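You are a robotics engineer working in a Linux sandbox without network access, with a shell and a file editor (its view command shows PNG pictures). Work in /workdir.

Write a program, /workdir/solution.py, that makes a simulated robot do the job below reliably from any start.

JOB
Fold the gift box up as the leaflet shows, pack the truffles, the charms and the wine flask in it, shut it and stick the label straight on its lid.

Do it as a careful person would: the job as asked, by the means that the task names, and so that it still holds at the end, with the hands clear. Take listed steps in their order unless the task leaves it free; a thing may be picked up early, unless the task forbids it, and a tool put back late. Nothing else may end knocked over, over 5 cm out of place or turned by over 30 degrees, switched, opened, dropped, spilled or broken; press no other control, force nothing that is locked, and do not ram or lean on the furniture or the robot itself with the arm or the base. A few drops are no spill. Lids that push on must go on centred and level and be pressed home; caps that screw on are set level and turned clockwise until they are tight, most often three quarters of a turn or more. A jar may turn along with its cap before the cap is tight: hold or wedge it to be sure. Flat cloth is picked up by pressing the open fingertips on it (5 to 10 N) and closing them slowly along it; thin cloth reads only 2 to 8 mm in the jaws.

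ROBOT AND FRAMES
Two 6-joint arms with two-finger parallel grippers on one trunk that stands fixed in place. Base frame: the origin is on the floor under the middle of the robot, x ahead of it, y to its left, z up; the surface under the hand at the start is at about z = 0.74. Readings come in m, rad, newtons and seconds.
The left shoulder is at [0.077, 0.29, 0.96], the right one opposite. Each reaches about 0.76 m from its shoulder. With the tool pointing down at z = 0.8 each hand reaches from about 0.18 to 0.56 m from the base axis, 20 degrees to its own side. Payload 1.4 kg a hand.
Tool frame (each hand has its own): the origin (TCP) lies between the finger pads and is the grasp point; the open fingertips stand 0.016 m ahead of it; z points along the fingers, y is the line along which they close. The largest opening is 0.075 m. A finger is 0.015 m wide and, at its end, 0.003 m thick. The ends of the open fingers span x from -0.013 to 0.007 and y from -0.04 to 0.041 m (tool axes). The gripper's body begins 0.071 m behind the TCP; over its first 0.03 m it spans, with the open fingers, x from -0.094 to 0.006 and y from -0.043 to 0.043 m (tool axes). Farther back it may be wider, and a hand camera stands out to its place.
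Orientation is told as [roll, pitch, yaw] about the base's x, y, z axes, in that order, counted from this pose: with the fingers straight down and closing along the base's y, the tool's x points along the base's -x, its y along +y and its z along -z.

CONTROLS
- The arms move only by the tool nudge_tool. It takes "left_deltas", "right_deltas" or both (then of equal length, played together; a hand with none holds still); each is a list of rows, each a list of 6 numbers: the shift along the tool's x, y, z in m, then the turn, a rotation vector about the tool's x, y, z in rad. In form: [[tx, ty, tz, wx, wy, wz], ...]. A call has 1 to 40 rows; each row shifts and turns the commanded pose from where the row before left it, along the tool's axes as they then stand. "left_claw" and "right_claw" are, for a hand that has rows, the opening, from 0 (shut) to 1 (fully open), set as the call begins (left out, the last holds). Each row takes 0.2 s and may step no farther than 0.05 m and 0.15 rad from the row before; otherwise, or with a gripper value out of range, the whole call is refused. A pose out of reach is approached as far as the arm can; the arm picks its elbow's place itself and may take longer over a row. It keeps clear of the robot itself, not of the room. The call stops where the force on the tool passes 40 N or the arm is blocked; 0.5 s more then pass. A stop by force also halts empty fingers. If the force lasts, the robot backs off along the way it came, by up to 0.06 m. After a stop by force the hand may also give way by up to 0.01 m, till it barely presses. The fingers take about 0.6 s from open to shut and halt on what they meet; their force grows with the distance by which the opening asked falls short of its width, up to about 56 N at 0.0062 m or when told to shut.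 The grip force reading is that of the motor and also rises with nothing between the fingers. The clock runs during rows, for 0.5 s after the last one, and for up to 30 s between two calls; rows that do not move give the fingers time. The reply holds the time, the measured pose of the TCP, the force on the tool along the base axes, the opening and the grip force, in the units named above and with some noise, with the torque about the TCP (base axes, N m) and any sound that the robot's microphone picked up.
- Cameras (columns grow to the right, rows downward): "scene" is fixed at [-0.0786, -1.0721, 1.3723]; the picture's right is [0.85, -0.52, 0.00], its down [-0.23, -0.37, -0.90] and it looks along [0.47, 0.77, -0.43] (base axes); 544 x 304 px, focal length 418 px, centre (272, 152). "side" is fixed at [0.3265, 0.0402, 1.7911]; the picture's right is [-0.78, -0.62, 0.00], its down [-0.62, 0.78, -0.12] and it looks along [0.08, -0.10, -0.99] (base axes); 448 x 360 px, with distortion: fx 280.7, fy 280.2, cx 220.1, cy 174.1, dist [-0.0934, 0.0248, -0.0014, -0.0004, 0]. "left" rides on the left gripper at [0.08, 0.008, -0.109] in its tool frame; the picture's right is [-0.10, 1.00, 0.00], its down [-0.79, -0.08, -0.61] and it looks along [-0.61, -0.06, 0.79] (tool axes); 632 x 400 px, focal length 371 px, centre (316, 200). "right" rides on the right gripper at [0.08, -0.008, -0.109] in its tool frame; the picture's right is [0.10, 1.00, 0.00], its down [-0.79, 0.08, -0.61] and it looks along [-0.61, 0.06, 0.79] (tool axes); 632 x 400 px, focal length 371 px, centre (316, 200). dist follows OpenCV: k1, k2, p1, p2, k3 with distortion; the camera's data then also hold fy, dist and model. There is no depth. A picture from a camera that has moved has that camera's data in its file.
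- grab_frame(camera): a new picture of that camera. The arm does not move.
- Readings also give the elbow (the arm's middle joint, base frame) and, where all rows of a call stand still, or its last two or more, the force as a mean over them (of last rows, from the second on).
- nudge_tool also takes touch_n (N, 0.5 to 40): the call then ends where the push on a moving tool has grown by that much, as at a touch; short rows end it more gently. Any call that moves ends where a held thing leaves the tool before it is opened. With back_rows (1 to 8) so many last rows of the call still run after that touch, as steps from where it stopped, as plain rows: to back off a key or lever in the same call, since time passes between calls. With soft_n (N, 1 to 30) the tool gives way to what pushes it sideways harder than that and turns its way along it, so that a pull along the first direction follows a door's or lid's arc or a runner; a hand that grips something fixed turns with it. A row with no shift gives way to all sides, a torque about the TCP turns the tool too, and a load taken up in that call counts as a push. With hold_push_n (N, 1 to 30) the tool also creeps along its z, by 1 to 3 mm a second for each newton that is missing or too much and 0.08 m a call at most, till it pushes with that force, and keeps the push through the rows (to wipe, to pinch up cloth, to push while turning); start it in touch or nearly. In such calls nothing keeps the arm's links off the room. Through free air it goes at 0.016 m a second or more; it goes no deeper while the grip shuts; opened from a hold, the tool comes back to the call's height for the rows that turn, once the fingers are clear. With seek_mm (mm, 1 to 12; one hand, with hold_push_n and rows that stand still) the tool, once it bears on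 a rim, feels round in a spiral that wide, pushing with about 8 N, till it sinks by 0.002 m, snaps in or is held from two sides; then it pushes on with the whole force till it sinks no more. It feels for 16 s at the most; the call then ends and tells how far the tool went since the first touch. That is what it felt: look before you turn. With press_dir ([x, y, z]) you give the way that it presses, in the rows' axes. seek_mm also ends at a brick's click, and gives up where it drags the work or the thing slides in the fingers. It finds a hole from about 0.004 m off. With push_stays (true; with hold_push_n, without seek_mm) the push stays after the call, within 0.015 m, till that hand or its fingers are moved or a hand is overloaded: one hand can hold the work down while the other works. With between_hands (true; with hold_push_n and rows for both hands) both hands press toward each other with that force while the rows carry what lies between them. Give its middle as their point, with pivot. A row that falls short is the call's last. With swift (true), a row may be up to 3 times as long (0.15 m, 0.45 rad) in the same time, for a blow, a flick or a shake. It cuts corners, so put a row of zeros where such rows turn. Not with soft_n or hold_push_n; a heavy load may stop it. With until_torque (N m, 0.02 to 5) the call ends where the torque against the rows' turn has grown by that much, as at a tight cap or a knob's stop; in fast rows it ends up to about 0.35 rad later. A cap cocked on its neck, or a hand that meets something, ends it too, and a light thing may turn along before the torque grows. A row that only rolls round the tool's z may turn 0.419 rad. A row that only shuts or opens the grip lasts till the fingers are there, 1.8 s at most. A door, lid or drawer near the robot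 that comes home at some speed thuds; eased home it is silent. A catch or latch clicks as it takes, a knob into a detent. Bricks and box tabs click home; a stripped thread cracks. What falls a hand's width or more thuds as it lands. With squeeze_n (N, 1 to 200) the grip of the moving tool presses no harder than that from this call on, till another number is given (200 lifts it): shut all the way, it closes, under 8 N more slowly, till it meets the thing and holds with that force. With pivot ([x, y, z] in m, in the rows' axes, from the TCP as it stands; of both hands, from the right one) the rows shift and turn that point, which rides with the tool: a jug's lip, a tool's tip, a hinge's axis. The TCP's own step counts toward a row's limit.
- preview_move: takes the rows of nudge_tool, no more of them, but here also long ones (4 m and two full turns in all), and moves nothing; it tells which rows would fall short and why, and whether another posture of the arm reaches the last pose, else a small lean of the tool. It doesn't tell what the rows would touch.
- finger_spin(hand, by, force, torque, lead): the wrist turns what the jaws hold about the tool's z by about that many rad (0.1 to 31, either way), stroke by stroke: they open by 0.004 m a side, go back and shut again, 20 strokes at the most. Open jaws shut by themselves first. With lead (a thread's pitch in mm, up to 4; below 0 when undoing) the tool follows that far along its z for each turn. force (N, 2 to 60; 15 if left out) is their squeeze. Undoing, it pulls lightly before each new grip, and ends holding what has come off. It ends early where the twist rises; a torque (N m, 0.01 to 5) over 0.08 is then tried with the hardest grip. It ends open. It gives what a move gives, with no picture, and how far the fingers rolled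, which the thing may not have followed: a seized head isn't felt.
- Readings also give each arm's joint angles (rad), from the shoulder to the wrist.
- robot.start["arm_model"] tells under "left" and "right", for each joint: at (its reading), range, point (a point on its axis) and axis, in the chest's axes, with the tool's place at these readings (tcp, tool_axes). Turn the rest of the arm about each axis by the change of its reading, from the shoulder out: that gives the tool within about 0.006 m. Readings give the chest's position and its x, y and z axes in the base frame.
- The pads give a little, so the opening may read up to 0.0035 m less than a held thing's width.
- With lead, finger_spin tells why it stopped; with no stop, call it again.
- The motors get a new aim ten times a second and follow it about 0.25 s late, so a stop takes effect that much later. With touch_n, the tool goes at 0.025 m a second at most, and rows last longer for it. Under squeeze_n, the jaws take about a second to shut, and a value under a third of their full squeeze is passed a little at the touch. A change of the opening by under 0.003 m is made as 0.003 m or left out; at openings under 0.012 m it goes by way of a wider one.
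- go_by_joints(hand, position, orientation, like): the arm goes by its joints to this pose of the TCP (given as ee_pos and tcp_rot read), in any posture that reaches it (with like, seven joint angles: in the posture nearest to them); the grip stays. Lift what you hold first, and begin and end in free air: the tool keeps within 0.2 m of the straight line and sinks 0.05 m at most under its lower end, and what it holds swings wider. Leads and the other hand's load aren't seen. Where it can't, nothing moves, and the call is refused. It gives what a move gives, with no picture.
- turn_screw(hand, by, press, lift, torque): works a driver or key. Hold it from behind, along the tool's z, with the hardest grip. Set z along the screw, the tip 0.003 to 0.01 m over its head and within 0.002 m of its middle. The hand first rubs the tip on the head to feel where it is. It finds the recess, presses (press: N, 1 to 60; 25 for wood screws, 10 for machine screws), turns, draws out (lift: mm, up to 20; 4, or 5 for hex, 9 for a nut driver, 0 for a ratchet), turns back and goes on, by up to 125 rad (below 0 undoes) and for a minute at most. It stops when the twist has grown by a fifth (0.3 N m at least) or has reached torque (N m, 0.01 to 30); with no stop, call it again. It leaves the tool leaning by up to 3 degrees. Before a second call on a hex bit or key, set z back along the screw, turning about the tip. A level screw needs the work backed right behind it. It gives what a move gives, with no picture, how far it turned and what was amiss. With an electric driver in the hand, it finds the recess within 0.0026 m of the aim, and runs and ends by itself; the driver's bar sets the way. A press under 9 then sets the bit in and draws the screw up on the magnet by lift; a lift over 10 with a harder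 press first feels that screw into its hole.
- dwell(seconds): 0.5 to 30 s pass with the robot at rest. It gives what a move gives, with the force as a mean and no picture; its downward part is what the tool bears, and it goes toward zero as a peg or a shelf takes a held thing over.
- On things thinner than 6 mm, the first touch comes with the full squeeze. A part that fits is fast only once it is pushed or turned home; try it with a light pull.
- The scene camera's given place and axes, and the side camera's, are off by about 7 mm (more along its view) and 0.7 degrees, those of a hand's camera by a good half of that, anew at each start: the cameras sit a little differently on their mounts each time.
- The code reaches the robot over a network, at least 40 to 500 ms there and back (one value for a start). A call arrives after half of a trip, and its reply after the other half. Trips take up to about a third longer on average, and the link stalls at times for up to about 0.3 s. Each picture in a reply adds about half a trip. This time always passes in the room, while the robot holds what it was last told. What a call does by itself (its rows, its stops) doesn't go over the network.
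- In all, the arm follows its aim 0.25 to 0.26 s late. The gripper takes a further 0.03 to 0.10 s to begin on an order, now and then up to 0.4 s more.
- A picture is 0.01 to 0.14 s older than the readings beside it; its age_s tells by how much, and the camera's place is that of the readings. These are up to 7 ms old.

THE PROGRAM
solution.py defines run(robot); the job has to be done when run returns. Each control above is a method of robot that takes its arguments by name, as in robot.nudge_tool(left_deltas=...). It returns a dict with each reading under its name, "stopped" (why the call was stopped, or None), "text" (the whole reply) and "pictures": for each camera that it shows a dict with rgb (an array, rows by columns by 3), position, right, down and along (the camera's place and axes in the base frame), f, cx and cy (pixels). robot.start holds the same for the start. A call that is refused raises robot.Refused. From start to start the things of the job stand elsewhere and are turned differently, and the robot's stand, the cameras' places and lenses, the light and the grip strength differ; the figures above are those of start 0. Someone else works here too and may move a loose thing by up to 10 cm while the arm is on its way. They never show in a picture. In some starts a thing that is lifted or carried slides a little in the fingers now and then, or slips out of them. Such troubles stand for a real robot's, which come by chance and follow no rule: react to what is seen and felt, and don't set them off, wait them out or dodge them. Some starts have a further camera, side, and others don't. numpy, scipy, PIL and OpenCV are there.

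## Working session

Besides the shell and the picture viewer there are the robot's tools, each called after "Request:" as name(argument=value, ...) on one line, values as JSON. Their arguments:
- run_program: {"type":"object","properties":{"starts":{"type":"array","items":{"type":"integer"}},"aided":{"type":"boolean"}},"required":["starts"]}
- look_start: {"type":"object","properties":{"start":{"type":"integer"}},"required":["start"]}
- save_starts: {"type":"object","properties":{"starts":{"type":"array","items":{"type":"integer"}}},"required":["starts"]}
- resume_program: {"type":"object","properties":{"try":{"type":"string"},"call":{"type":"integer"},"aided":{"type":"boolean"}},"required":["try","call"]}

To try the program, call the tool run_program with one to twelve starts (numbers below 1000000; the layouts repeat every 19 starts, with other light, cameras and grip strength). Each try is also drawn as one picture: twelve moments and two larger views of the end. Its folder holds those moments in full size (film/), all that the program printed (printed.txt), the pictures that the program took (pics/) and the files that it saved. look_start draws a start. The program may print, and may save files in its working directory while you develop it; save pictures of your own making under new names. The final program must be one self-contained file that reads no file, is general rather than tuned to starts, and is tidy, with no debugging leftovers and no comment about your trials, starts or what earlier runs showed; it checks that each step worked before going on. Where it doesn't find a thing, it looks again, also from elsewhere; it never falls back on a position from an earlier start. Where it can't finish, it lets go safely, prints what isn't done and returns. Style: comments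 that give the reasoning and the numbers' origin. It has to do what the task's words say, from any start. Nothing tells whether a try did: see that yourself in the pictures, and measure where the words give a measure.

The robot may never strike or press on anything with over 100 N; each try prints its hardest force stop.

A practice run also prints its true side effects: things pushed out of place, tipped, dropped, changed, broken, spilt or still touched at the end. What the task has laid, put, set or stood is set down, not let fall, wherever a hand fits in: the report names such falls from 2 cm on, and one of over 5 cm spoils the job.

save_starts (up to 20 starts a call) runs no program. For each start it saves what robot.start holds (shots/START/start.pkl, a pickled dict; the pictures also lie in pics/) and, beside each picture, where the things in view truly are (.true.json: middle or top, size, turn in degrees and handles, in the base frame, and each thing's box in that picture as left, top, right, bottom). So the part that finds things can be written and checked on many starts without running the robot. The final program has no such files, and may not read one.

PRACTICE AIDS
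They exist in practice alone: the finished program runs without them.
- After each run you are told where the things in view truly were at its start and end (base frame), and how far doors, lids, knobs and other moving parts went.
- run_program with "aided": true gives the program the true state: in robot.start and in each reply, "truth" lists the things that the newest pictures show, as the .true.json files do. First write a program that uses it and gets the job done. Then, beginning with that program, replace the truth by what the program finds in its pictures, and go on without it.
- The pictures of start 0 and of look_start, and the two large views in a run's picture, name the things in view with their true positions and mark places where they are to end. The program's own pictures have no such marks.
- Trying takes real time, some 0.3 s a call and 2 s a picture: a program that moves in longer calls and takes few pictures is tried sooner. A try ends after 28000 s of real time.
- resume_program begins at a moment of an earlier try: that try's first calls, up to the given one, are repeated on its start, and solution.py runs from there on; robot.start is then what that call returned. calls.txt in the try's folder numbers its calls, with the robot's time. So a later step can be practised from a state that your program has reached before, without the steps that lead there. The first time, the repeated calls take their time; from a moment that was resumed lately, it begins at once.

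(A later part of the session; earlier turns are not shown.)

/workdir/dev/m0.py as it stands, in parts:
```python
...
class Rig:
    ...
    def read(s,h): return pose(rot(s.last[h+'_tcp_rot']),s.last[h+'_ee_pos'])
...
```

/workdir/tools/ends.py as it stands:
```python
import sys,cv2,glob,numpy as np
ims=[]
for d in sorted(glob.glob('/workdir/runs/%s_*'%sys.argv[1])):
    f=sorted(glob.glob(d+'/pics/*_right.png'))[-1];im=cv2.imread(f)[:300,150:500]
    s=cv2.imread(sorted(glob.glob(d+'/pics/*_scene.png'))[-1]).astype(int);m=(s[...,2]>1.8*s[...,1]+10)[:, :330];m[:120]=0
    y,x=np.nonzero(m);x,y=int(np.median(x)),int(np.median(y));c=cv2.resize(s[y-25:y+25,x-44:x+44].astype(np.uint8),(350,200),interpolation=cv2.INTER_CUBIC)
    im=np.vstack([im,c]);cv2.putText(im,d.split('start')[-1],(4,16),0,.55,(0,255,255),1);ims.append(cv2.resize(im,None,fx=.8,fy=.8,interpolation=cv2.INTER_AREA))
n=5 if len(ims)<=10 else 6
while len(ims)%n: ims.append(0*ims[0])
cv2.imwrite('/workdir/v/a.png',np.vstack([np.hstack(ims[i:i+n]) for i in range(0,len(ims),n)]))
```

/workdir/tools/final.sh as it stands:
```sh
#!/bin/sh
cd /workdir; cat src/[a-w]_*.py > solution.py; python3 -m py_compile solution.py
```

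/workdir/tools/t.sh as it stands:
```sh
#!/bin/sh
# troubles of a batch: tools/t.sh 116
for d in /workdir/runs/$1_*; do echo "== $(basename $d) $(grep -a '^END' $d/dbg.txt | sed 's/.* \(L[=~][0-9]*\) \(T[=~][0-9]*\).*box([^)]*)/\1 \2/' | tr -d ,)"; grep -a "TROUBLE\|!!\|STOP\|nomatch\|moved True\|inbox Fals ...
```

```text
truly, at the start (base frame, m): gift box middle [0.431, -0.088, 0.741], turned -102.0 degrees; truffles middle [0.476, 0.268, 0.753], turned -105.0 degrees; gift box inside top [0.435, -0.089, 0.743], turned -102.0 degrees; charms middle [0.394, 0.29, 0.753], turned -105.0 degrees; wine flask middle [0.558, 0.246, 0.755], turned -15.0 degrees; label middle [0.502, -0.408, 0.815], turned -110.0 degrees; gift box front wall middle [0.341, -0.069, 0.741], turned to 0.0 degrees (shut 90.0, open 0.0); gift box right front ear middle [0.319, -0.182, 0.741], turned to -0.0 degrees (shut 90.0, open 0.0); gift box left front ear middle [0.366, 0.044, 0.741], turned to -0.0 degrees (shut 90.0, open 0.0); gift box right outer wall middle [0.404, -0.214, 0.741], turned to -0.0 degrees (shut 90.0, open 0.0); gift box left inner wall middle [0.474, 0.114, 0.741], turned to 0.0 degrees (shut 90.0, open 0.0); gift box left wall top middle [0.466, 0.076, 0.741], turned to 0.0 degrees (shut 90.0, open 0.0); gift box left outer wall middle [0.458, 0.038, 0.741], turned to -0.0 degrees (shut 90.0, open 0.0); gift box right wall top middle [0.396, -0.252, 0.741], turned to 0.0 degrees (shut 90.0, open 0.0); gift box back wall middle [0.521, -0.107, 0.741], turned to -0.0 degrees (shut 90.0, open 0.0); gift box right inner wall middle [0.389, -0.289, 0.741], turned to 0.0 degrees (shut 90.0, open 0.0)
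truly, at the end (base frame, m): gift box middle [0.339, 0.004, 0.741], turned -80.0 degrees; truffles middle [0.338, 0.012, 0.751], turned -80.0 degrees; gift box inside top [0.343, 0.005, 0.743], turned -80.0 degrees; charms middle [0.337, 0.006, 0.768], turned -80.0 degrees; wine flask middle [0.336, 0.008, 0.786], turned 11.0 degrees; label middle [0.345, -0.012, 0.812], turned -82.0 degrees; gift tray middle [0.476, 0.268, 0.746], turned -105.0 degrees; gift box left wall top middle [0.324, 0.093, 0.812], turned to 92.2 degrees (shut 90.0, open 0.0); gift box right wall top middle [0.354, -0.085, 0.812], turned to 92.8 degrees (shut 90.0, open 0.0); gift box left outer wall middle [0.323, 0.096, 0.777], turned to 89.6 degrees (shut 90.0, open 0.0); gift box left back ear middle [0.354, 0.098, 0.775], turned to 89.5 degrees (shut 90.0, open 0.0); gift box left inner wall middle [0.324, 0.089, 0.777], turned to 87.2 degrees (shut 90.0, open 0.0); gift box left lid wing middle [0.327, 0.085, 0.784], turned to 91.4 degrees (shut 90.0, open 0.0); gift box right front ear middle [0.323, -0.09, 0.776], turned to 89.5 degrees (shut 90.0, open 0.0); gift box left front ear middle [0.293, 0.088, 0.776], turned to 89.5 degrees (shut 90.0, open 0.0); gift box right outer wall middle [0.354, -0.088, 0.777], turned to 89.6 degrees (shut 90.0, open 0.0)
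truly, parts that move: gift box front wall turns from 90 (shut) to 0 (open) degrees: 0 at the start, -42.4 to 150.8 on the way, 89.4 at the end; gift box right front ear turns from 90 (shut) to 0 (open) degrees: -0 at the start, -42.8 to 144.9 on the way, 89.5 at the end; gift box left front ear turns from 90 (shut) to 0 (open) degrees: -0 at the start, -42.1 to 148.5 on the way, 89.5 at the end; gift box right outer wall turns from 90 (shut) to 0 (open) degrees: -0 at the start, -3.9 to 90.4 on the way, 89.6 at the end; gift box left inner wall turns from 90 (shut) to 0 (open) degrees: 0 at the start, 0 to 111.4 on the way, 87.2 at the end; gift box left wall top turns from 90 (shut) to 0 (open) degrees: 0 at the start, -0.1 to 98.6 on the way, 92.2 at the end; gift box left outer wall turns from 90 (shut) to 0 (open) degrees: -0 at the start, -0.8 to 90.4 on the way, 89.6 at the end; gift box right wall top turns from 90 (shut) to 0 (open) degrees: 0 at the start, -0.1 to 99.5 on the way, 92.8 at the end

start 305: the program ran to its end; ended at 949 s after 422 calls; force stops 0; side effects: none; picture: runs/164_start305/film.png
truly, at the start (base frame, m): gift box middle [0.325, -0.035, 0.741], turned -121.0 degrees; truffles middle [0.369, 0.286, 0.753], turned -81.0 degrees; gift box inside top [0.328, -0.038, 0.743], turned -121.0 degrees; charms middle [0.285, 0.274, 0.753], turned -81.0 degrees; wine flask middle [0.453, 0.299, 0.755], turned 9.0 degrees; label middle [0.338, -0.446, 0.815], turned -64.0 degrees; gift box front wall middle [0.246, 0.012, 0.741], turned to 0.0 degrees (shut 90.0, open 0.0); gift box right front ear middle [0.187, -0.087, 0.741], turned to -0.0 degrees (shut 90.0, open 0.0); gift box right outer wall middle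 [0.258, -0.146, 0.741], turned to -0.0 degrees (shut 90.0, open 0.0); gift box left front ear middle [0.306, 0.11, 0.741], turned to -0.0 degrees (shut 90.0, open 0.0); gift box right wall top middle [0.238, -0.179, 0.741], turned to 0.0 degrees (shut 90.0, open 0.0); gift box back wall middle [0.403, -0.083, 0.741], turned to -0.0 degrees (shut 90.0, open 0.0); gift box right back ear middle [0.343, -0.181, 0.741], turned to 0.0 degrees (shut 90.0, open 0.0); gift box left wall top middle [0.411, 0.108, 0.741], turned to 0.0 degrees (shut 90.0, open 0.0); gift box left outer wall middle [0.391, 0.075, 0.741], turned to -0.0 degrees (shut 90.0, open 0.0); gift box right inner wall middle [0.218, -0.212, 0.741], turned to 0.0 degrees (shut 90.0, open 0.0)
truly, at the end (base frame, m): gift box middle [0.367, -0.005, 0.741], turned -70.0 degrees; truffles middle [0.365, -0.001, 0.751], turned -70.0 degrees; gift box inside top [0.37, -0.003, 0.743], turned -70.0 degrees; charms middle [0.367, -0.008, 0.768], turned -70.0 degrees; wine flask middle [0.366, -0.004, 0.786], turned 20.0 degrees; label middle [0.37, -0.024, 0.812], turned -70.0 degrees; label feeder middle [0.377, -0.427, 0.777], turned -64.0 degrees; gift tray middle [0.369, 0.287, 0.746], turned -82.0 degrees; gift box left wall top middle [0.335, 0.08, 0.812], turned to 91.7 degrees (shut 90.0, open 0.0); gift box right wall top middle [0.398, -0.089, 0.812], turned to 93.0 degrees (shut 90.0, open 0.0); gift box right front ear middle [0.368, -0.1, 0.776], turned to 89.5 degrees (shut 90.0, open 0.0); gift box left back ear middle [0.364, 0.09, 0.775], turned to 89.5 degrees (shut 90.0, open 0.0); gift box left outer wall middle [0.334, 0.083, 0.777], turned to 89.6 degrees (shut 90.0, open 0.0); gift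 box left inner wall middle [0.337, 0.076, 0.777], turned to 87.8 degrees (shut 90.0, open 0.0); gift box left lid wing middle [0.341, 0.071, 0.784], turned to 94.4 degrees (shut 90.0, open 0.0); gift box right outer wall middle [0.399, -0.093, 0.777], turned to 89.6 degrees (shut 90.0, open 0.0)
truly, parts that move: gift box front wall turns from 90 (shut) to 0 (open) degrees: 0 at the start, -40.7 to 147.2 on the way, 89.4 at the end; gift box right front ear turns from 90 (shut) to 0 (open) degrees: -0 at the start, -24.6 to 135.1 on the way, 89.5 at the end; gift box right outer wall turns from 90 (shut) to 0 (open) degrees: -0 at the start, -3.7 to 90.4 on the way, 89.6 at the end; gift box left front ear turns from 90 (shut) to 0 (open) degrees: -0 at the start, -24.6 to 143.1 on the way, 89.5 at the end; gift box right wall top turns from 90 (shut) to 0 (open) degrees: 0 at the start, -0.1 to 99.4 on the way, 93 at the end; gift box back wall turns from 90 (shut) to 0 (open) degrees: -0 at the start, -0.1 to 138.4 on the way, 91 at the end; gift box right back ear turns from 90 (shut) to 0 (open) degrees: 0 at the start, -0.2 to 142.2 on the way, 89.5 at the end; gift box left wall top turns from 90 (shut) to 0 (open) degrees: 0 at the start, 0 to 94.3 on the way, 91.7 at the end

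start 306: the program ran to its end; ended at 985 s after 414 calls; force stops 0; side effects: none; picture: runs/164_start306/film.png
truly, at the start (base frame, m): gift box middle [0.384, 0.037, 0.741], turned -110.0 degrees; truffles middle [0.471, 0.39, 0.753], turned -82.0 degrees; gift box inside top [0.387, 0.036, 0.743], turned -110.0 degrees; charms middle [0.387, 0.378, 0.753], turned -82.0 degrees; wine flask middle [0.555, 0.403, 0.755], turned 8.0 degrees; label middle [0.399, -0.316, 0.815], turned -74.0 degrees; door lever middle [0.089, 0.672, 1.021], turned to -0.0 degrees (shut 0.0, open 40.0); label feeder middle [0.441, -0.304, 0.777], turned -74.0 degrees; gift box right inner wall middle [0.312, -0.156, 0.741], turned to 0.0 degrees (shut 90.0, open 0.0); gift box right wall top middle [0.325, -0.12, 0.741], turned to 0.0 degrees (shut 90.0, open 0.0); gift tray middle [0.471, 0.39, 0.746], turned -82.0 degrees; gift box right outer wall middle [0.339, -0.084, 0.741], turned to -0.0 degrees (shut 90.0, open 0.0); gift box right back ear middle [0.428, -0.102, 0.741], turned to 0.0 degrees (shut 90.0, open 0.0); gift box right lid wing middle [0.517, -0.128, 0.741], turned to 0.0 degrees (shut 90.0, open 0.0); gift box right front ear middle [0.259, -0.039, 0.741], turned to -0.0 degrees (shut 90.0, open 0.0); gift box left front ear middle [0.339, 0.177, 0.741], turned to -0.0 degrees (shut 90.0, open 0.0)
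truly, at the end (base frame, m): gift box middle [0.332, 0.009, 0.741], turned -79.0 degrees; truffles middle [0.331, 0.017, 0.751], turned -80.0 degrees; gift box inside top [0.336, 0.009, 0.743], turned -79.0 degrees; charms middle [0.331, 0.011, 0.768], turned -80.0 degrees; wine flask middle [0.331, 0.011, 0.786], turned 9.0 degrees; label middle [0.333, -0.011, 0.812], turned -80.0 degrees; label feeder middle [0.441, -0.304, 0.777], turned -74.0 degrees; gift box left wall top middle [0.315, 0.097, 0.812], turned to 91.9 degrees (shut 90.0, open 0.0); gift tray middle [0.471, 0.39, 0.746], turned -82.0 degrees; gift box left outer wall middle [0.314, 0.1, 0.777], turned to 89.6 degrees (shut 90.0, open 0.0); gift box left back ear middle [0.345, 0.103, 0.775], turned to 89.5 degrees (shut 90.0, open 0.0); gift box right wall top middle [0.349, -0.08, 0.812], turned to 92.8 degrees (shut 90.0, open 0.0); gift box left lid wing middle [0.318, 0.09, 0.784], turned to 89.5 degrees (shut 90.0, open 0.0); gift box left inner wall middle [0.315, 0.093, 0.777], turned to 87.5 degrees (shut 90.0, open 0.0); gift box left front ear middle [0.284, 0.091, 0.776], turned to 89.5 degrees (shut 90.0, open 0.0); gift box right front ear middle [0.318, -0.086, 0.776], turned to 89.5 degrees (shut 90.0, open 0.0)
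truly, parts that move: door lever turns from 0 (shut) to 40 (open) degrees: -0 at the start, -0 to -0 on the way, -0 at the end; gift box right inner wall turns from 90 (shut) to 0 (open) degrees: 0 at the start, -1.5 to 107.8 on the way, 86.6 at the end; gift box right wall top turns from 90 (shut) to 0 (open) degrees: 0 at the start, -1.7 to 99.5 on the way, 92.8 at the end; gift box right outer wall turns from 90 (shut) to 0 (open) degrees: -0 at the start, -6 to 90.4 on the way, 89.6 at the end; gift box right back ear turns from 90 (shut) to 0 (open) degrees: 0 at the start, -0.4 to 143.1 on the way, 89.5 at the end; gift box right lid wing turns from 90 (shut) to 0 (open) degrees: 0 at the start, -1.4 to 160 on the way, 92.1 at the end; gift box right front ear turns from 90 (shut) to 0 (open) degrees: -0 at the start, -32.9 to 144.1 on the way, 89.5 at the end; gift box left front ear turns from 90 (shut) to 0 (open) degrees: -0 at the start, -28.4 to 145.8 on the way, 89.5 at the end

start 307: the program ran to its end; ended at 973 s after 441 calls; force stops 0; side effects: none; picture: runs/164_start307/film.png
truly, at the start (base frame, m): gift box middle [0.29, -0.083, 0.741], turned -113.0 degrees; truffles middle [0.336, 0.305, 0.753], turned 82.0 degrees; gift box inside top [0.293, -0.084, 0.743], turned -113.0 degrees; charms middle [0.42, 0.292, 0.753], turned 82.0 degrees; wine flask middle [0.252, 0.317, 0.755], turned 172.0 degrees; label middle [0.331, -0.458, 0.815], turned -71.0 degrees; gift box back wall middle [0.375, -0.118, 0.741], turned to -0.0 degrees (shut 90.0, open 0.0); gift box left inner wall middle [0.37, 0.107, 0.741], turned to 0.0 degrees (shut 90.0, open 0.0); gift box left wall top middle [0.355, 0.072, 0.741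], turned to 0.0 degrees (shut 90.0, open 0.0); gift box left front ear middle [0.251, 0.059, 0.741], turned to -0.0 degrees (shut 90.0, open 0.0); gift box left outer wall middle [0.34, 0.036, 0.741], turned to -0.0 degrees (shut 90.0, open 0.0); gift box left back ear middle [0.418, -0.012, 0.741], turned to 0.0 degrees (shut 90.0, open 0.0); gift box front wall middle [0.205, -0.047, 0.741], turned to 0.0 degrees (shut 90.0, open 0.0); gift box right back ear middle [0.328, -0.224, 0.741], turned to 0.0 degrees (shut 90.0, open 0.0); gift box right outer wall middle [0.239, -0.202, 0.741], turned to -0.0 degrees (shut 90.0, open 0.0); gift box lid middle [0.458, -0.154, 0.741], turned to -0.0 degrees (shut 90.0, open 0.0)
truly, at the end (base frame, m): gift box middle [0.358, -0.006, 0.741], turned -69.0 degrees; truffles middle [0.354, -0.001, 0.751], turned 111.0 degrees; gift box inside top [0.362, -0.004, 0.743], turned -69.0 degrees; charms middle [0.356, -0.005, 0.768], turned 110.0 degrees; wine flask middle [0.355, 0.0, 0.786], turned -160.0 degrees; label middle [0.359, -0.026, 0.812], turned -70.0 degrees; gift tray middle [0.336, 0.305, 0.746], turned 82.0 degrees; label feeder middle [0.372, -0.444, 0.777], turned -71.0 degrees; gift box left wall top middle [0.326, 0.078, 0.812], turned to 92.7 degrees (shut 90.0, open 0.0); gift box right wall top middle [0.391, -0.09, 0.812], turned to 93.1 degrees (shut 90.0, open 0.0); gift box right front ear middle [0.361, -0.101, 0.776], turned to 89.5 degrees (shut 90.0, open 0.0); gift box left back ear middle [0.354, 0.089, 0.775], turned to 89.5 degrees (shut 90.0, open 0.0); gift box left outer wall middle [0.325, 0.082, 0.777], turned to 89.6 degrees (shut 90.0, open 0.0); gift box left inner wall middle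 [0.327, 0.075, 0.777], turned to 86.7 degrees (shut 90.0, open 0.0); gift box left lid wing middle [0.331, 0.071, 0.784], turned to 91.5 degrees (shut 90.0, open 0.0); gift box right outer wall middle [0.392, -0.093, 0.777], turned to 89.6 degrees (shut 90.0, open 0.0)
truly, parts that move: gift box back wall turns from 90 (shut) to 0 (open) degrees: -0 at the start, -0.1 to 138.3 on the way, 91 at the end; gift box left inner wall turns from 90 (shut) to 0 (open) degrees: 0 at the start, 0 to 108.5 on the way, 86.7 at the end; gift box left wall top turns from 90 (shut) to 0 (open) degrees: 0 at the start, 0 to 96 on the way, 92.7 at the end; gift box left front ear turns from 90 (shut) to 0 (open) degrees: -0 at the start, -23.2 to 148.7 on the way, 89.5 at the end; gift box left outer wall turns from 90 (shut) to 0 (open) degrees: -0 at the start, -0.8 to 90.4 on the way, 89.6 at the end; gift box left back ear turns from 90 (shut) to 0 (open) degrees: 0 at the start, 0 to 130.1 on the way, 89.5 at the end; gift box front wall turns from 90 (shut) to 0 (open) degrees: 0 at the start, -39.6 to 146.7 on the way, 89.3 at the end; gift box right back ear turns from 90 (shut) to 0 (open) degrees: 0 at the start, -0.2 to 143.8 on the way, 89.5 at the end

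start 308: the program ran to its end; ended at 1138 s after 467 calls; force stops 0; side effects: none; picture: runs/164_start308/film.png
truly, at the start (base frame, m): gift box middle [0.351, -0.128, 0.741], turned -65.0 degrees; truffles middle [0.426, 0.174, 0.753], turned -98.0 degrees; gift box inside top [0.355, -0.126, 0.743], turned -65.0 degrees; charms middle [0.342, 0.186, 0.753], turned -98.0 degrees; wine flask middle [0.51, 0.162, 0.755], turned -8.0 degrees; label middle [0.375, -0.527, 0.815], turned -105.0 degrees; gift box left inner wall middle [0.263, 0.059, 0.741], turned to 0.0 degrees (shut 90.0, open 0.0); gift box left wall top middle [0.28, 0.024, 0.741], turned to 0.0 degrees (shut 90.0, open 0.0); gift box left outer wall middle [0.296, -0.011, 0.741], turned to -0.0 degrees (shut 90.0, open 0.0); gift box left front ear middle [0.22, -0.062, 0.741], turned to -0.0 degrees (shut 90.0, open 0.0); gift box left back ear middle [0.384, 0.015, 0.741], turned to 0.0 degrees (shut 90.0, open 0.0); gift box right front ear middle [0.318, -0.271, 0.741], turned to -0.0 degrees (shut 90.0, open 0.0); gift box front wall middle [0.268, -0.167, 0.741], turned to 0.0 degrees (shut 90.0, open 0.0); gift box right outer wall middle [0.406, -0.245, 0.741], turned to -0.0 degrees (shut 90.0, open 0.0); gift box right wall top middle [0.422, -0.28, 0.741], turned to 0.0 degrees (shut 90.0, open 0.0); gift box right inner wall middle [0.439, -0.314, 0.741], turned to 0.0 degrees (shut 90.0, open 0.0)
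truly, at the end (base frame, m): gift box middle [0.325, -0.068, 0.741], turned -76.0 degrees; gift box inside top [0.329, -0.067, 0.743], turned -76.0 degrees; wine flask middle [0.323, -0.068, 0.786], turned 14.0 degrees; label middle [0.325, -0.088, 0.812], turned -76.0 degrees; gift box right wall top middle [0.347, -0.156, 0.812], turned to 93.0 degrees (shut 90.0, open 0.0); gift box right front ear middle [0.316, -0.163, 0.776], turned to 89.5 degrees (shut 90.0, open 0.0); gift box right outer wall middle [0.348, -0.159, 0.777], turned to 89.6 degrees (shut 90.0, open 0.0); gift box right inner wall middle [0.346, -0.152, 0.777], turned to 86.5 degrees (shut 90.0, open 0.0); gift box right lid wing middle [0.346, -0.146, 0.784], turned to 93.4 degrees (shut 90.0, open 0.0); gift box right back ear middle [0.377, -0.148, 0.775], turned to 89.5 degrees (shut 90.0, open 0.0); gift tray middle [0.427, 0.177, 0.746], turned -97.0 degrees; gift box lid middle [0.325, -0.068, 0.81], turned to 91.5 degrees (shut 90.0, open 0.0); label feeder middle [0.417, -0.538, 0.777], turned -105.0 degrees; gift box front wall middle [0.27, -0.082, 0.777], turned to 89.4 degrees (shut 90.0, open 0.0); gift box tuck flap middle [0.273, -0.081, 0.776], turned to 88.2 degrees (shut 90.0, open 0.0); gift box back wall middle [0.379, -0.055, 0.777], turned to 90.9 degrees (shut 90.0, open 0.0)
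truly, parts that move: gift box left inner wall turns from 90 (shut) to 0 (open) degrees: 0 at the start, -0.1 to 110.5 on the way, 88.5 at the end; gift box left wall top turns from 90 (shut) to 0 (open) degrees: 0 at the start, 0 to 98.2 on the way, 91 at the end; gift box left outer wall turns from 90 (shut) to 0 (open) degrees: -0 at the start, -0.8 to 90.4 on the way, 89.6 at the end; gift box left front ear turns from 90 (shut) to 0 (open) degrees: -0 at the start, -40.9 to 147 on the way, 89.5 at the end; gift box left back ear turns from 90 (shut) to 0 (open) degrees: 0 at the start, -0.1 to 130.6 on the way, 89.5 at the end; gift box right front ear turns from 90 (shut) to 0 (open) degrees: -0 at the start, -40.9 to 145.4 on the way, 89.5 at the end; gift box front wall turns from 90 (shut) to 0 (open) degrees: 0 at the start, -47.1 to 150.4 on the way, 89.4 at the end; gift box right outer wall turns from 90 (shut) to 0 (open) degrees: -0 at the start, -4 to 90.4 on the way, 89.6 at the end

start 309: the program ran to its end; ended at 1111 s after 414 calls; force stops 0; side effects: none; picture: runs/164_start309/film.png
truly, at the start (base frame, m): gift box middle [0.393, -0.076, 0.741], turned -113.0 degrees; truffles middle [0.376, 0.262, 0.753], turned 86.0 degrees; gift box inside top [0.397, -0.078, 0.743], turned -113.0 degrees; charms middle [0.461, 0.255, 0.753], turned 86.0 degrees; wine flask middle [0.292, 0.268, 0.755], turned 176.0 degrees; label middle [0.369, -0.493, 0.815], turned -62.0 degrees; gift box right front ear middle [0.265, -0.148, 0.741], turned to -0.0 degrees (shut 90.0, open 0.0); gift box right outer wall middle [0.344, -0.195, 0.741], turned to -0.0 degrees (shut 90.0, open 0.0); gift tray middle [0.376, 0.262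, 0.746], turned 86.0 degrees; gift box right wall top middle [0.329, -0.231, 0.741], turned to 0.0 degrees (shut 90.0, open 0.0); gift box front wall middle [0.308, -0.041, 0.741], turned to 0.0 degrees (shut 90.0, open 0.0); gift box left front ear middle [0.354, 0.065, 0.741], turned to -0.0 degrees (shut 90.0, open 0.0); gift box left inner wall middle [0.472, 0.114, 0.741], turned to 0.0 degrees (shut 90.0, open 0.0); gift box right inner wall middle [0.314, -0.267, 0.741], turned to 0.0 degrees (shut 90.0, open 0.0); gift box left wall top middle [0.458, 0.079, 0.741], turned to 0.0 degrees (shut 90.0, open 0.0); gift box left outer wall middle [0.443, 0.043, 0.741], turned to -0.0 degrees (shut 90.0, open 0.0)
truly, at the end (base frame, m): gift box middle [0.365, 0.009, 0.741], turned -69.0 degrees; truffles middle [0.363, 0.014, 0.751], turned 111.0 degrees; gift box inside top [0.368, 0.01, 0.743], turned -69.0 degrees; wine flask middle [0.361, 0.015, 0.786], turned -159.0 degrees; label middle [0.368, -0.011, 0.812], turned -69.0 degrees; gift tray middle [0.377, 0.263, 0.746], turned 86.0 degrees; label feeder middle [0.407, -0.473, 0.777], turned -62.0 degrees; gift box left wall top middle [0.333, 0.093, 0.812], turned to 91.3 degrees (shut 90.0, open 0.0); gift box left back ear middle [0.362, 0.104, 0.775], turned to 89.5 degrees (shut 90.0, open 0.0); gift box left outer wall middle [0.332, 0.096, 0.777], turned to 89.6 degrees (shut 90.0, open 0.0); gift box left inner wall middle [0.334, 0.089, 0.777], turned to 88.1 degrees (shut 90.0, open 0.0); gift box left lid wing middle [0.338, 0.085, 0.784], turned to 92.0 degrees (shut 90.0, open 0.0); gift box right front ear middle [0.367, -0.087, 0.776], turned to 89.5 degrees (shut 90.0, open 0.0); gift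 box right wall top middle [0.396, -0.076, 0.812], turned to 93.1 degrees (shut 90.0, open 0.0); gift box left front ear middle [0.303, 0.082, 0.776], turned to 89.5 degrees (shut 90.0, open 0.0); gift box right outer wall middle [0.398, -0.079, 0.777], turned to 89.6 degrees (shut 90.0, open 0.0)
truly, parts that move: gift box right front ear turns from 90 (shut) to 0 (open) degrees: -0 at the start, -23.7 to 145.7 on the way, 89.5 at the end; gift box right outer wall turns from 90 (shut) to 0 (open) degrees: -0 at the start, -3.8 to 90.3 on the way, 89.6 at the end; gift box right wall top turns from 90 (shut) to 0 (open) degrees: 0 at the start, 0 to 99.3 on the way, 93.1 at the end; gift box front wall turns from 90 (shut) to 0 (open) degrees: 0 at the start, -43.6 to 146.9 on the way, 89.4 at the end; gift box left front ear turns from 90 (shut) to 0 (open) degrees: -0 at the start, -23.7 to 146.8 on the way, 89.5 at the end; gift box left inner wall turns from 90 (shut) to 0 (open) degrees: 0 at the start, 0 to 110.1 on the way, 88.1 at the end; gift box right inner wall turns from 90 (shut) to 0 (open) degrees: 0 at the start, -0.1 to 106.5 on the way, 86.3 at the end; gift box left wall top turns from 90 (shut) to 0 (open) degrees: 0 at the start, -0.1 to 96.7 on the way, 91.3 at the end

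start 310: the program ran to its end; ended at 961 s after 412 calls; force stops 0; side effects: none; picture: runs/164_start310/film.png
truly, at the start (base frame, m): gift box middle [0.442, -0.018, 0.741], turned -120.0 degrees; truffles middle [0.465, 0.302, 0.753], turned -85.0 degrees; gift box inside top [0.446, -0.02, 0.743], turned -120.0 degrees; charms middle [0.381, 0.294, 0.753], turned -85.0 degrees; wine flask middle [0.55, 0.309, 0.755], turned 5.0 degrees; label middle [0.477, -0.393, 0.815], turned -118.0 degrees; gift box right front ear middle [0.306, -0.072, 0.741], turned to -0.0 degrees (shut 90.0, open 0.0); gift box right outer wall middle [0.377, -0.129, 0.741], turned to -0.0 degrees (shut 90.0, open 0.0); gift box right wall top middle [0.358, -0.163, 0.741], turned to 0.0 degrees (shut 90.0, open 0.0); gift box right inner wall middle [0.339, -0.196, 0.741], turned to 0.0 degrees (shut 90.0, open 0.0); gift box front wall middle [0.363, 0.028, 0.741], turned to 0.0 degrees (shut 90.0, open 0.0); gift box right back ear middle [0.463, -0.163, 0.741], turned to 0.0 degrees (shut 90.0, open 0.0); gift box left front ear middle [0.421, 0.127, 0.741], turned to -0.0 degrees (shut 90.0, open 0.0); gift box back wall middle [0.522, -0.064, 0.741], turned to -0.0 degrees (shut 90.0, open 0.0); gift box right lid wing middle [0.545, -0.203, 0.741], turned to 0.0 degrees (shut 90.0, open 0.0); gift box left outer wall middle [0.507, 0.094, 0.741], turned to -0.0 degrees (shut 90.0, open 0.0)
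truly, at the end (base frame, m): gift box middle [0.348, 0.052, 0.741], turned -73.0 degrees; truffles middle [0.347, 0.06, 0.751], turned -73.0 degrees; charms middle [0.343, 0.054, 0.768], turned -73.0 degrees; wine flask middle [0.352, 0.053, 0.786], turned 17.0 degrees; label middle [0.351, 0.032, 0.812], turned -73.0 degrees; gift box left wall top middle [0.321, 0.138, 0.812], turned to 91.4 degrees (shut 90.0, open 0.0); gift box left back ear middle [0.35, 0.147, 0.775], turned to 89.5 degrees (shut 90.0, open 0.0); gift box left outer wall middle [0.32, 0.142, 0.777], turned to 89.6 degrees (shut 90.0, open 0.0); gift tray middle [0.465, 0.302, 0.746], turned -85.0 degrees; gift box left lid wing middle [0.325, 0.131, 0.784], turned to 90.8 degrees (shut 90.0, open 0.0); gift box left inner wall middle [0.322, 0.135, 0.777], turned to 88.1 degrees (shut 90.0, open 0.0); gift box left front ear middle [0.291, 0.129, 0.776], turned to 89.5 degrees (shut 90.0, open 0.0); label feeder middle [0.515, -0.413, 0.777], turned -118.0 degrees; gift box lid middle [0.348, 0.052, 0.81], turned to 91.5 degrees (shut 90.0, open 0.0); gift box back wall middle [0.401, 0.069, 0.777], turned to 91.0 degrees (shut 90.0, open 0.0); gift box right wall top middle [0.374, -0.034, 0.812], turned to 92.8 degrees (shut 90.0, open 0.0)
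truly, parts that move: gift box right front ear turns from 90 (shut) to 0 (open) degrees: -0 at the start, -31.7 to 145.9 on the way, 89.5 at the end; gift box right outer wall turns from 90 (shut) to 0 (open) degrees: -0 at the start, -4 to 90.3 on the way, 89.6 at the end; gift box right wall top turns from 90 (shut) to 0 (open) degrees: 0 at the start, 0 to 99.3 on the way, 92.8 at the end; gift box right inner wall turns from 90 (shut) to 0 (open) degrees: 0 at the start, 0 to 109.2 on the way, 86.6 at the end; gift box front wall turns from 90 (shut) to 0 (open) degrees: 0 at the start, -48.3 to 148.2 on the way, 89.4 at the end; gift box right back ear turns from 90 (shut) to 0 (open) degrees: 0 at the start, -1.8 to 141 on the way, 89.5 at the end; gift box left front ear turns from 90 (shut) to 0 (open) degrees: -0 at the start, -31.7 to 146.1 on the way, 89.5 at the end; gift box back wall turns from 90 (shut) to 0 (open) degrees: -0 at the start, -0 to 139.7 on the way, 91 at the end

start 311: the program ran to its end; ended at 1079 s after 403 calls; force stops 0; side effects: none; picture: runs/164_start311/film.png
truly, at the start (base frame, m): gift box middle [0.383, 0.025, 0.741], turned -70.0 degrees; truffles middle [0.388, 0.352, 0.753], turned 74.0 degrees; gift box inside top [0.387, 0.026, 0.743], turned -70.0 degrees; charms middle [0.47, 0.328, 0.753], turned 74.0 degrees; wine flask middle [0.306, 0.376, 0.755], turned 164.0 degrees; label middle [0.395, -0.358, 0.815], turned -105.0 degrees; gift box left inner wall middle [0.313, 0.218, 0.741], turned to 0.0 degrees (shut 90.0, open 0.0); gift box left wall top middle [0.326, 0.182, 0.741], turned to 0.0 degrees (shut 90.0, open 0.0); gift box left outer wall middle [0.339, 0.146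, 0.741], turned to -0.0 degrees (shut 90.0, open 0.0); gift box left back ear middle [0.429, 0.164, 0.741], turned to 0.0 degrees (shut 90.0, open 0.0); label feeder middle [0.437, -0.369, 0.777], turned -105.0 degrees; gift box left front ear middle [0.259, 0.102, 0.741], turned to -0.0 degrees (shut 90.0, open 0.0); gift tray middle [0.388, 0.352, 0.746], turned 74.0 degrees; gift box left lid wing middle [0.517, 0.189, 0.741], turned to 0.0 degrees (shut 90.0, open 0.0); gift box back wall middle [0.47, 0.056, 0.741], turned to -0.0 degrees (shut 90.0, open 0.0); gift box front wall middle [0.297, -0.007, 0.741], turned to 0.0 degrees (shut 90.0, open 0.0)
truly, at the end (base frame, m): gift box middle [0.333, 0.009, 0.741], turned -81.0 degrees; truffles middle [0.331, 0.017, 0.751], turned -81.0 degrees; gift box inside top [0.337, 0.009, 0.743], turned -81.0 degrees; charms middle [0.336, 0.006, 0.768], turned 98.0 degrees; wine flask middle [0.329, 0.01, 0.786], turned 9.0 degrees; label middle [0.335, -0.014, 0.812], turned -82.0 degrees; label feeder middle [0.437, -0.369, 0.777], turned -105.0 degrees; gift tray middle [0.388, 0.352, 0.746], turned 74.0 degrees; gift box left wall top middle [0.319, 0.098, 0.812], turned to 90.7 degrees (shut 90.0, open 0.0); gift box right wall top middle [0.346, -0.08, 0.812], turned to 92.8 degrees (shut 90.0, open 0.0); gift box left outer wall middle [0.319, 0.101, 0.777], turned to 89.6 degrees (shut 90.0, open 0.0); gift box left back ear middle [0.349, 0.102, 0.775], turned to 89.5 degrees (shut 90.0, open 0.0); gift box left inner wall middle [0.32, 0.094, 0.777], turned to 88.7 degrees (shut 90.0, open 0.0); gift box left lid wing middle [0.322, 0.09, 0.784], turned to 91.2 degrees (shut 90.0, open 0.0); gift box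 left front ear middle [0.288, 0.093, 0.776], turned to 89.5 degrees (shut 90.0, open 0.0); gift box right front ear middle [0.315, -0.085, 0.776], turned to 89.5 degrees (shut 90.0, open 0.0)
truly, parts that move: gift box left inner wall turns from 90 (shut) to 0 (open) degrees: 0 at the start, 0 to 111 on the way, 88.7 at the end; gift box left wall top turns from 90 (shut) to 0 (open) degrees: 0 at the start, 0 to 95.1 on the way, 90.7 at the end; gift box left outer wall turns from 90 (shut) to 0 (open) degrees: -0 at the start, -0.8 to 90.3 on the way, 89.6 at the end; gift box left back ear turns from 90 (shut) to 0 (open) degrees: 0 at the start, 0 to 126.8 on the way, 89.5 at the end; gift box left front ear turns from 90 (shut) to 0 (open) degrees: -0 at the start, -19.9 to 147.4 on the way, 89.5 at the end; gift box left lid wing turns from 90 (shut) to 0 (open) degrees: 0 at the start, -0.4 to 158.2 on the way, 91.2 at the end; gift box back wall turns from 90 (shut) to 0 (open) degrees: -0 at the start, -0.1 to 138.7 on the way, 91 at the end; gift box front wall turns from 90 (shut) to 0 (open) degrees: 0 at the start, -41.8 to 145.4 on the way, 89.4 at the end

start 312: the program ran to its end; ended at 1123 s after 429 calls; force stops 0; side effects: none; picture: runs/164_start312/film.png
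truly, at the start (base frame, m): gift box middle [0.369, -0.037, 0.741], turned -59.0 degrees; truffles middle [0.466, 0.289, 0.753], turned -86.0 degrees; gift box inside top [0.373, -0.035, 0.743], turned -59.0 degrees; charms middle [0.381, 0.283, 0.753], turned -86.0 degrees; wine flask middle [0.551, 0.294, 0.755], turned 4.0 degrees; label middle [0.464, -0.389, 0.815], turned -124.0 degrees; gift box left inner wall middle [0.264, 0.141, 0.741], turned to 0.0 degrees (shut 90.0, open 0.0); gift box front wall middle [0.29, -0.083, 0.741], turned to 0.0 degrees (shut 90.0, open 0.0); gift box left wall top middle [0.284, 0.108, 0.741], turned to -0.0 degrees (shut 90.0, open 0.0); gift box left outer wall middle [0.304, 0.075, 0.741], turned to -0.0 degrees (shut 90.0, open 0.0); gift box right front ear middle [0.35, -0.182, 0.741], turned to -0.0 degrees (shut 90.0, open 0.0); gift box left back ear middle [0.389, 0.109, 0.741], turned to 0.0 degrees (shut 90.0, open 0.0); gift box right outer wall middle [0.435, -0.148, 0.741], turned to -0.0 degrees (shut 90.0, open 0.0); gift box left front ear middle [0.233, 0.017, 0.741], turned to -0.0 degrees (shut 90.0, open 0.0); gift box right wall top middle [0.454, -0.181, 0.741], turned to 0.0 degrees (shut 90.0, open 0.0); gift box back wall middle [0.449, 0.01, 0.741], turned to -0.0 degrees (shut 90.0, open 0.0)
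truly, at the end (base frame, m): gift box middle [0.335, 0.006, 0.741], turned -81.0 degrees; truffles middle [0.335, 0.014, 0.751], turned -81.0 degrees; gift box inside top [0.339, 0.006, 0.743], turned -81.0 degrees; charms middle [0.334, 0.006, 0.768], turned -81.0 degrees; wine flask middle [0.335, 0.006, 0.786], turned 9.0 degrees; label middle [0.335, -0.015, 0.812], turned -82.0 degrees; gift tray middle [0.47, 0.291, 0.746], turned -86.0 degrees; gift box left wall top middle [0.321, 0.095, 0.812], turned to 91.6 degrees (shut 90.0, open 0.0); label feeder middle [0.5, -0.412, 0.777], turned -124.0 degrees; gift box right wall top middle [0.35, -0.083, 0.812], turned to 92.9 degrees (shut 90.0, open 0.0); gift box left outer wall middle [0.32, 0.098, 0.777], turned to 89.6 degrees (shut 90.0, open 0.0); gift box right outer wall middle [0.351, -0.087, 0.777], turned to 89.6 degrees (shut 90.0, open 0.0); gift box left inner wall middle [0.321, 0.091, 0.777], turned to 87.8 degrees (shut 90.0, open 0.0); gift box left lid wing middle [0.324, 0.085, 0.784], turned to 94.3 degrees (shut 90.0, open 0.0); gift box left front ear middle [0.29, 0.089, 0.776], turned to 89.5 degrees (shut 90.0, open 0.0); gift box right inner wall middle [0.349, -0.08, 0.777], turned to 86.5 degrees (shut 90.0, open 0.0)
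truly, parts that move: gift box left inner wall turns from 90 (shut) to 0 (open) degrees: 0 at the start, -0.4 to 112.7 on the way, 87.8 at the end; gift box front wall turns from 90 (shut) to 0 (open) degrees: 0 at the start, -47.8 to 145.7 on the way, 89.4 at the end; gift box left wall top turns from 90 (shut) to 0 (open) degrees: -0 at the start, -0.6 to 94.3 on the way, 91.6 at the end; gift box left outer wall turns from 90 (shut) to 0 (open) degrees: -0 at the start, -1.8 to 90.3 on the way, 89.6 at the end; gift box right front ear turns from 90 (shut) to 0 (open) degrees: -0 at the start, -20.6 to 145 on the way, 89.5 at the end; gift box left back ear turns from 90 (shut) to 0 (open) degrees: 0 at the start, 0 to 128.4 on the way, 89.5 at the end; gift box right outer wall turns from 90 (shut) to 0 (open) degrees: -0 at the start, -3.9 to 90.4 on the way, 89.6 at the end; gift box left front ear turns from 90 (shut) to 0 (open) degrees: -0 at the start, -20.6 to 139.1 on the way, 89.5 at the end
```

```bash
cd /workdir; tools/t.sh 164 120 | sed 's/\(== [0-9_a-z]*\).*l\[/\1 l[/; s/ t\[.*//'; python3 tools/ends.py 164
```

```text
== 164_start301 l[0 -18 72 -1 2]
816 c318 fold_wing R TROUBLE the crease has not stayed bent | box(377 10 y18 t0)
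== 164_start302 l[-1 -19 72 0 2]
816 c338 fold_wing L TROUBLE the crease has not stayed bent | box(347 -21 y13 t0)
== 164_start303 l[0 -18 72 -1 2]
   !! the left forearm leant on something, up to 4 N
   !! stopped in row 13 (left hand): the held thing left the tool
== 164_start304 l[3 -17 72 -2 2]
   !! heard: click, click stopped in row 3 (left hand):  41 N 
== 164_start305 l[-4 -19 72 0 2]
== 164_start306 l[-3 -20 72 -1 2]
   !! stopped in row 13 (left hand): the held thing left the tool
== 164_start307 l[-6 -19 72 -1 2]
   !! stopped in row 6 (left hand): the held thing left the tool
661 c298 pack_item wine flask  TROUBLE it isn't in the jaws | box(359 1 y27 t0)
== 164_start308 l[-5 -19 72 0 2]
141 c33 lift_front  TROUBLE the jaws have missed it | box(365 -129 y27 t0)
918 c375 fold_wing L TROUBLE the crease has not stayed bent | box(331 -67 y14 t0)
   !! stopped in row 6 (left hand): the held thing left the tool
== 164_start309 l[-4 -20 72 0 2]
== 164_start310 l[-3 -20 72 0 2]
== 164_start311 l[-2 -23 72 -1 2]
== 164_start312 l[-3 -21 72 -1 2]
892 c337 fold_wing L TROUBLE the crease has not stayed bent | box(341 6 y9 t0)
   !! right hand : row 8 (row 8: the arm would meet the other arm; short by 0.004 m and 0.0 rad)
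```

View /workdir/v/a.png

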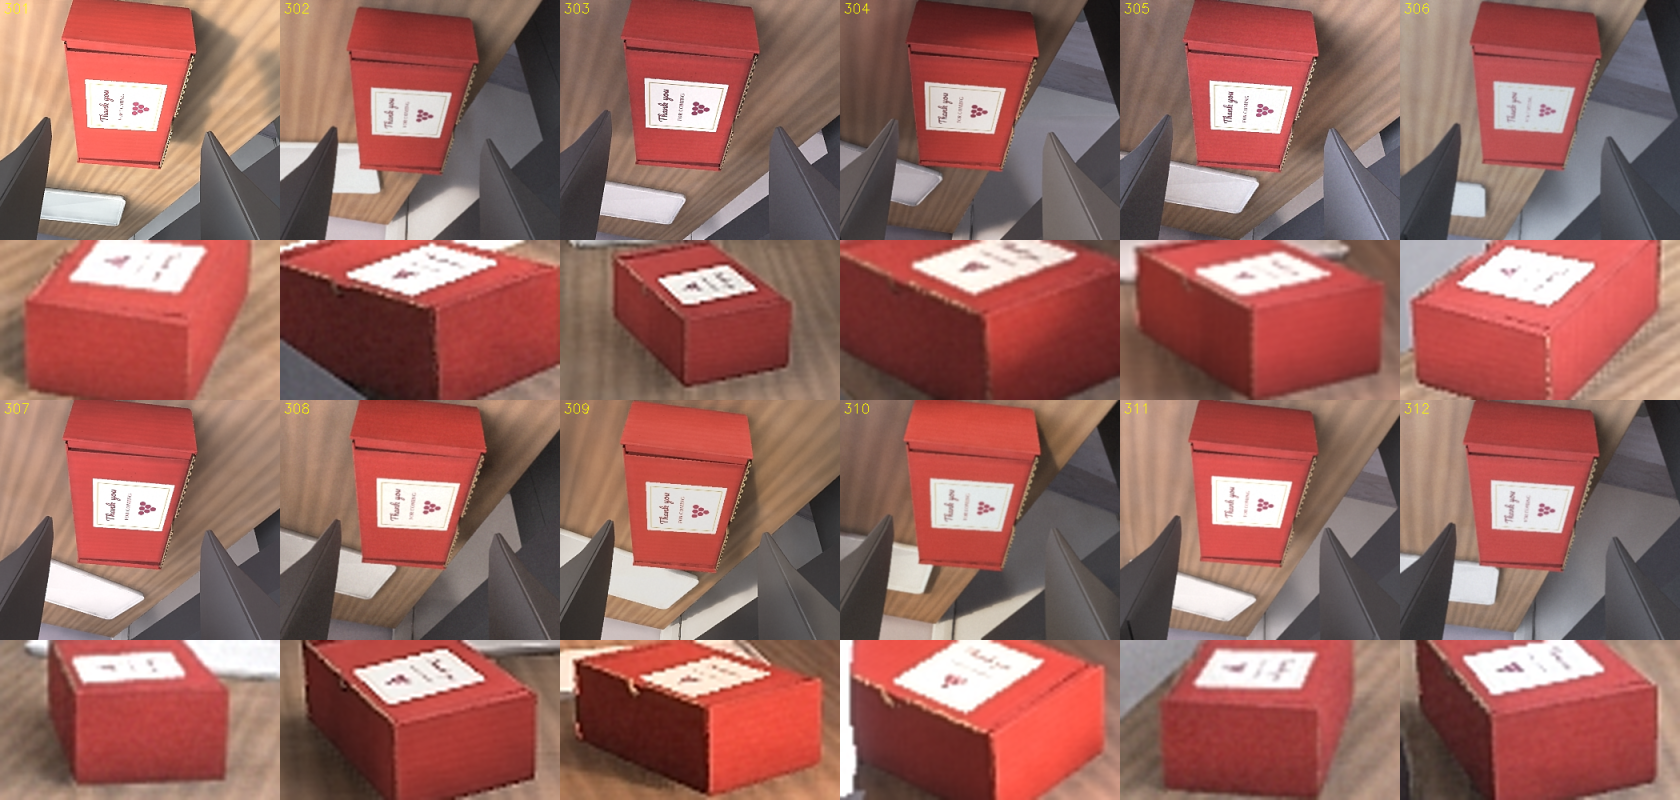

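```bash
cd /workdir && for r in runs/1[4-6][0-9]_start*; do [ -f $r/dbg.txt ] && awk -v r=${r#runs/} '/held thing left/{m=$5$6$7; getline; while ($0 ~ /^ /) {if(getline<=0)break}; printf "%s %s -> %s %s %s; ", r, m,$3,$4,($5=="TROUBLE"||$4=="TROUBLE"?"T":"")}' $r/dbg.txt; done | sed 's/_start/:/g; s/(left/L/g; s/(right/R/g; s/hand)://g'; echo; grep -h -B2 -A3 "jaws have missed" runs/164_start308/dbg.txt | cut -c1-170
```

```text
142:250 10L -> close_lid | ; 142:257 6L -> close_lid | ; 142:260 5L -> pack_item wine ; 142:261 6L -> close_lid | ; 142:263 10L -> close_lid | ; 144:247 2R -> pinch_wall R ; 144:247 10L -> close_lid | ; 144:248 11L -> close_lid | ; 144:249 6L -> pack_item truffles T; 144:249 12L -> close_lid | ; 144:258 10L -> close_lid | ; 144:262 9L -> close_lid | ; 144:264 11L -> close_lid | ; 144:265 6L -> close_lid | ; 151:266 9L -> close_lid | ; 151:276 6L -> pack_item truffles T; 151:278 13L -> close_lid | ; 151:280 13L -> close_lid | ; 151:281 11L -> close_lid | ; 157:268 13L -> close_lid | ; 157:270 13L -> close_lid | ; 157:273 13L -> close_lid | ; 157:283 13L -> close_lid | ; 163:270 13L -> close_lid | ; 163:290 13L -> close_lid | ; 164:303 13L -> close_lid | ; 164:306 13L -> close_lid | ; 164:307 6L -> put_back | ; 164:308 6L -> close_lid | ; 
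106 c46 make_room R |  box(364 -129 y26 t0)
    bear [ 1.1  2.1 23.4] dz -4.3
141 c33 lift_front  TROUBLE the jaws have missed it |  box(365 -129 y27 t0)
    look R v24 q1.00  e(-0.4 0.5 y-0.2)  sh [0.0 0.6 0.9]
151 c70 make_room R |  box(365 -129 y27 t0)
    bear [-1.2  2.4 25.1] dz -6.2
```

```bash
cd /workdir && tools/final.sh && cp solution.py old/final_v3.py; sed -n 1,24p solution.py; awk 'length>104' solution.py | wc -l; grep -n -i "truth\|dbg\|open(\|trial\|earlier run\|start [0-9]" solution.py | head; python3 - <<'E'
import ast,re
s=open('/workdir/solution.py').read();t=ast.parse(s)
names=[n.name for n in ast.walk(t) if isinstance(n,ast.FunctionDef)]+[x.id for n in t.body if isinstance(n,ast.Assign) for tt in n.targets for x in ast.walk(tt) if isinstance(x,ast.Name)]
print('unused:',[n for n in set(names) if len(re.findall(r'\b%s\b'%n,s))<2])
E
```

```text
"""Folds the gift box from its flat blank, packs the three goods, shuts it and labels it.

The order is the leaflet's: front and back walls up, ears in, side walls up and rolled in till
they click, goods in, wings and tuck flap in, lid shut, label on. One hand holds the light box
down while the other folds.

The box is modelled as panels on creases. Its place and the creases' angles are fitted to the
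pictures before each step, and again after it as the step's check. The flat blank also serves
as the target against which the arms and their cameras are calibrated.

Sizes of the things were measured in pictures of them, and don't depend on where they stand.
Waypoints are points of the model's panels; the hand's attitude at each is one in which its
body clears the card and the other arm.
"""
import contextlib
import copy
import functools
import itertools
import re

import cv2
import numpy as np
from scipy.ndimage import map_coordinates, percentile_filter
from scipy.optimize import least_squares, minimize
0
unused: ['__copy__']
```

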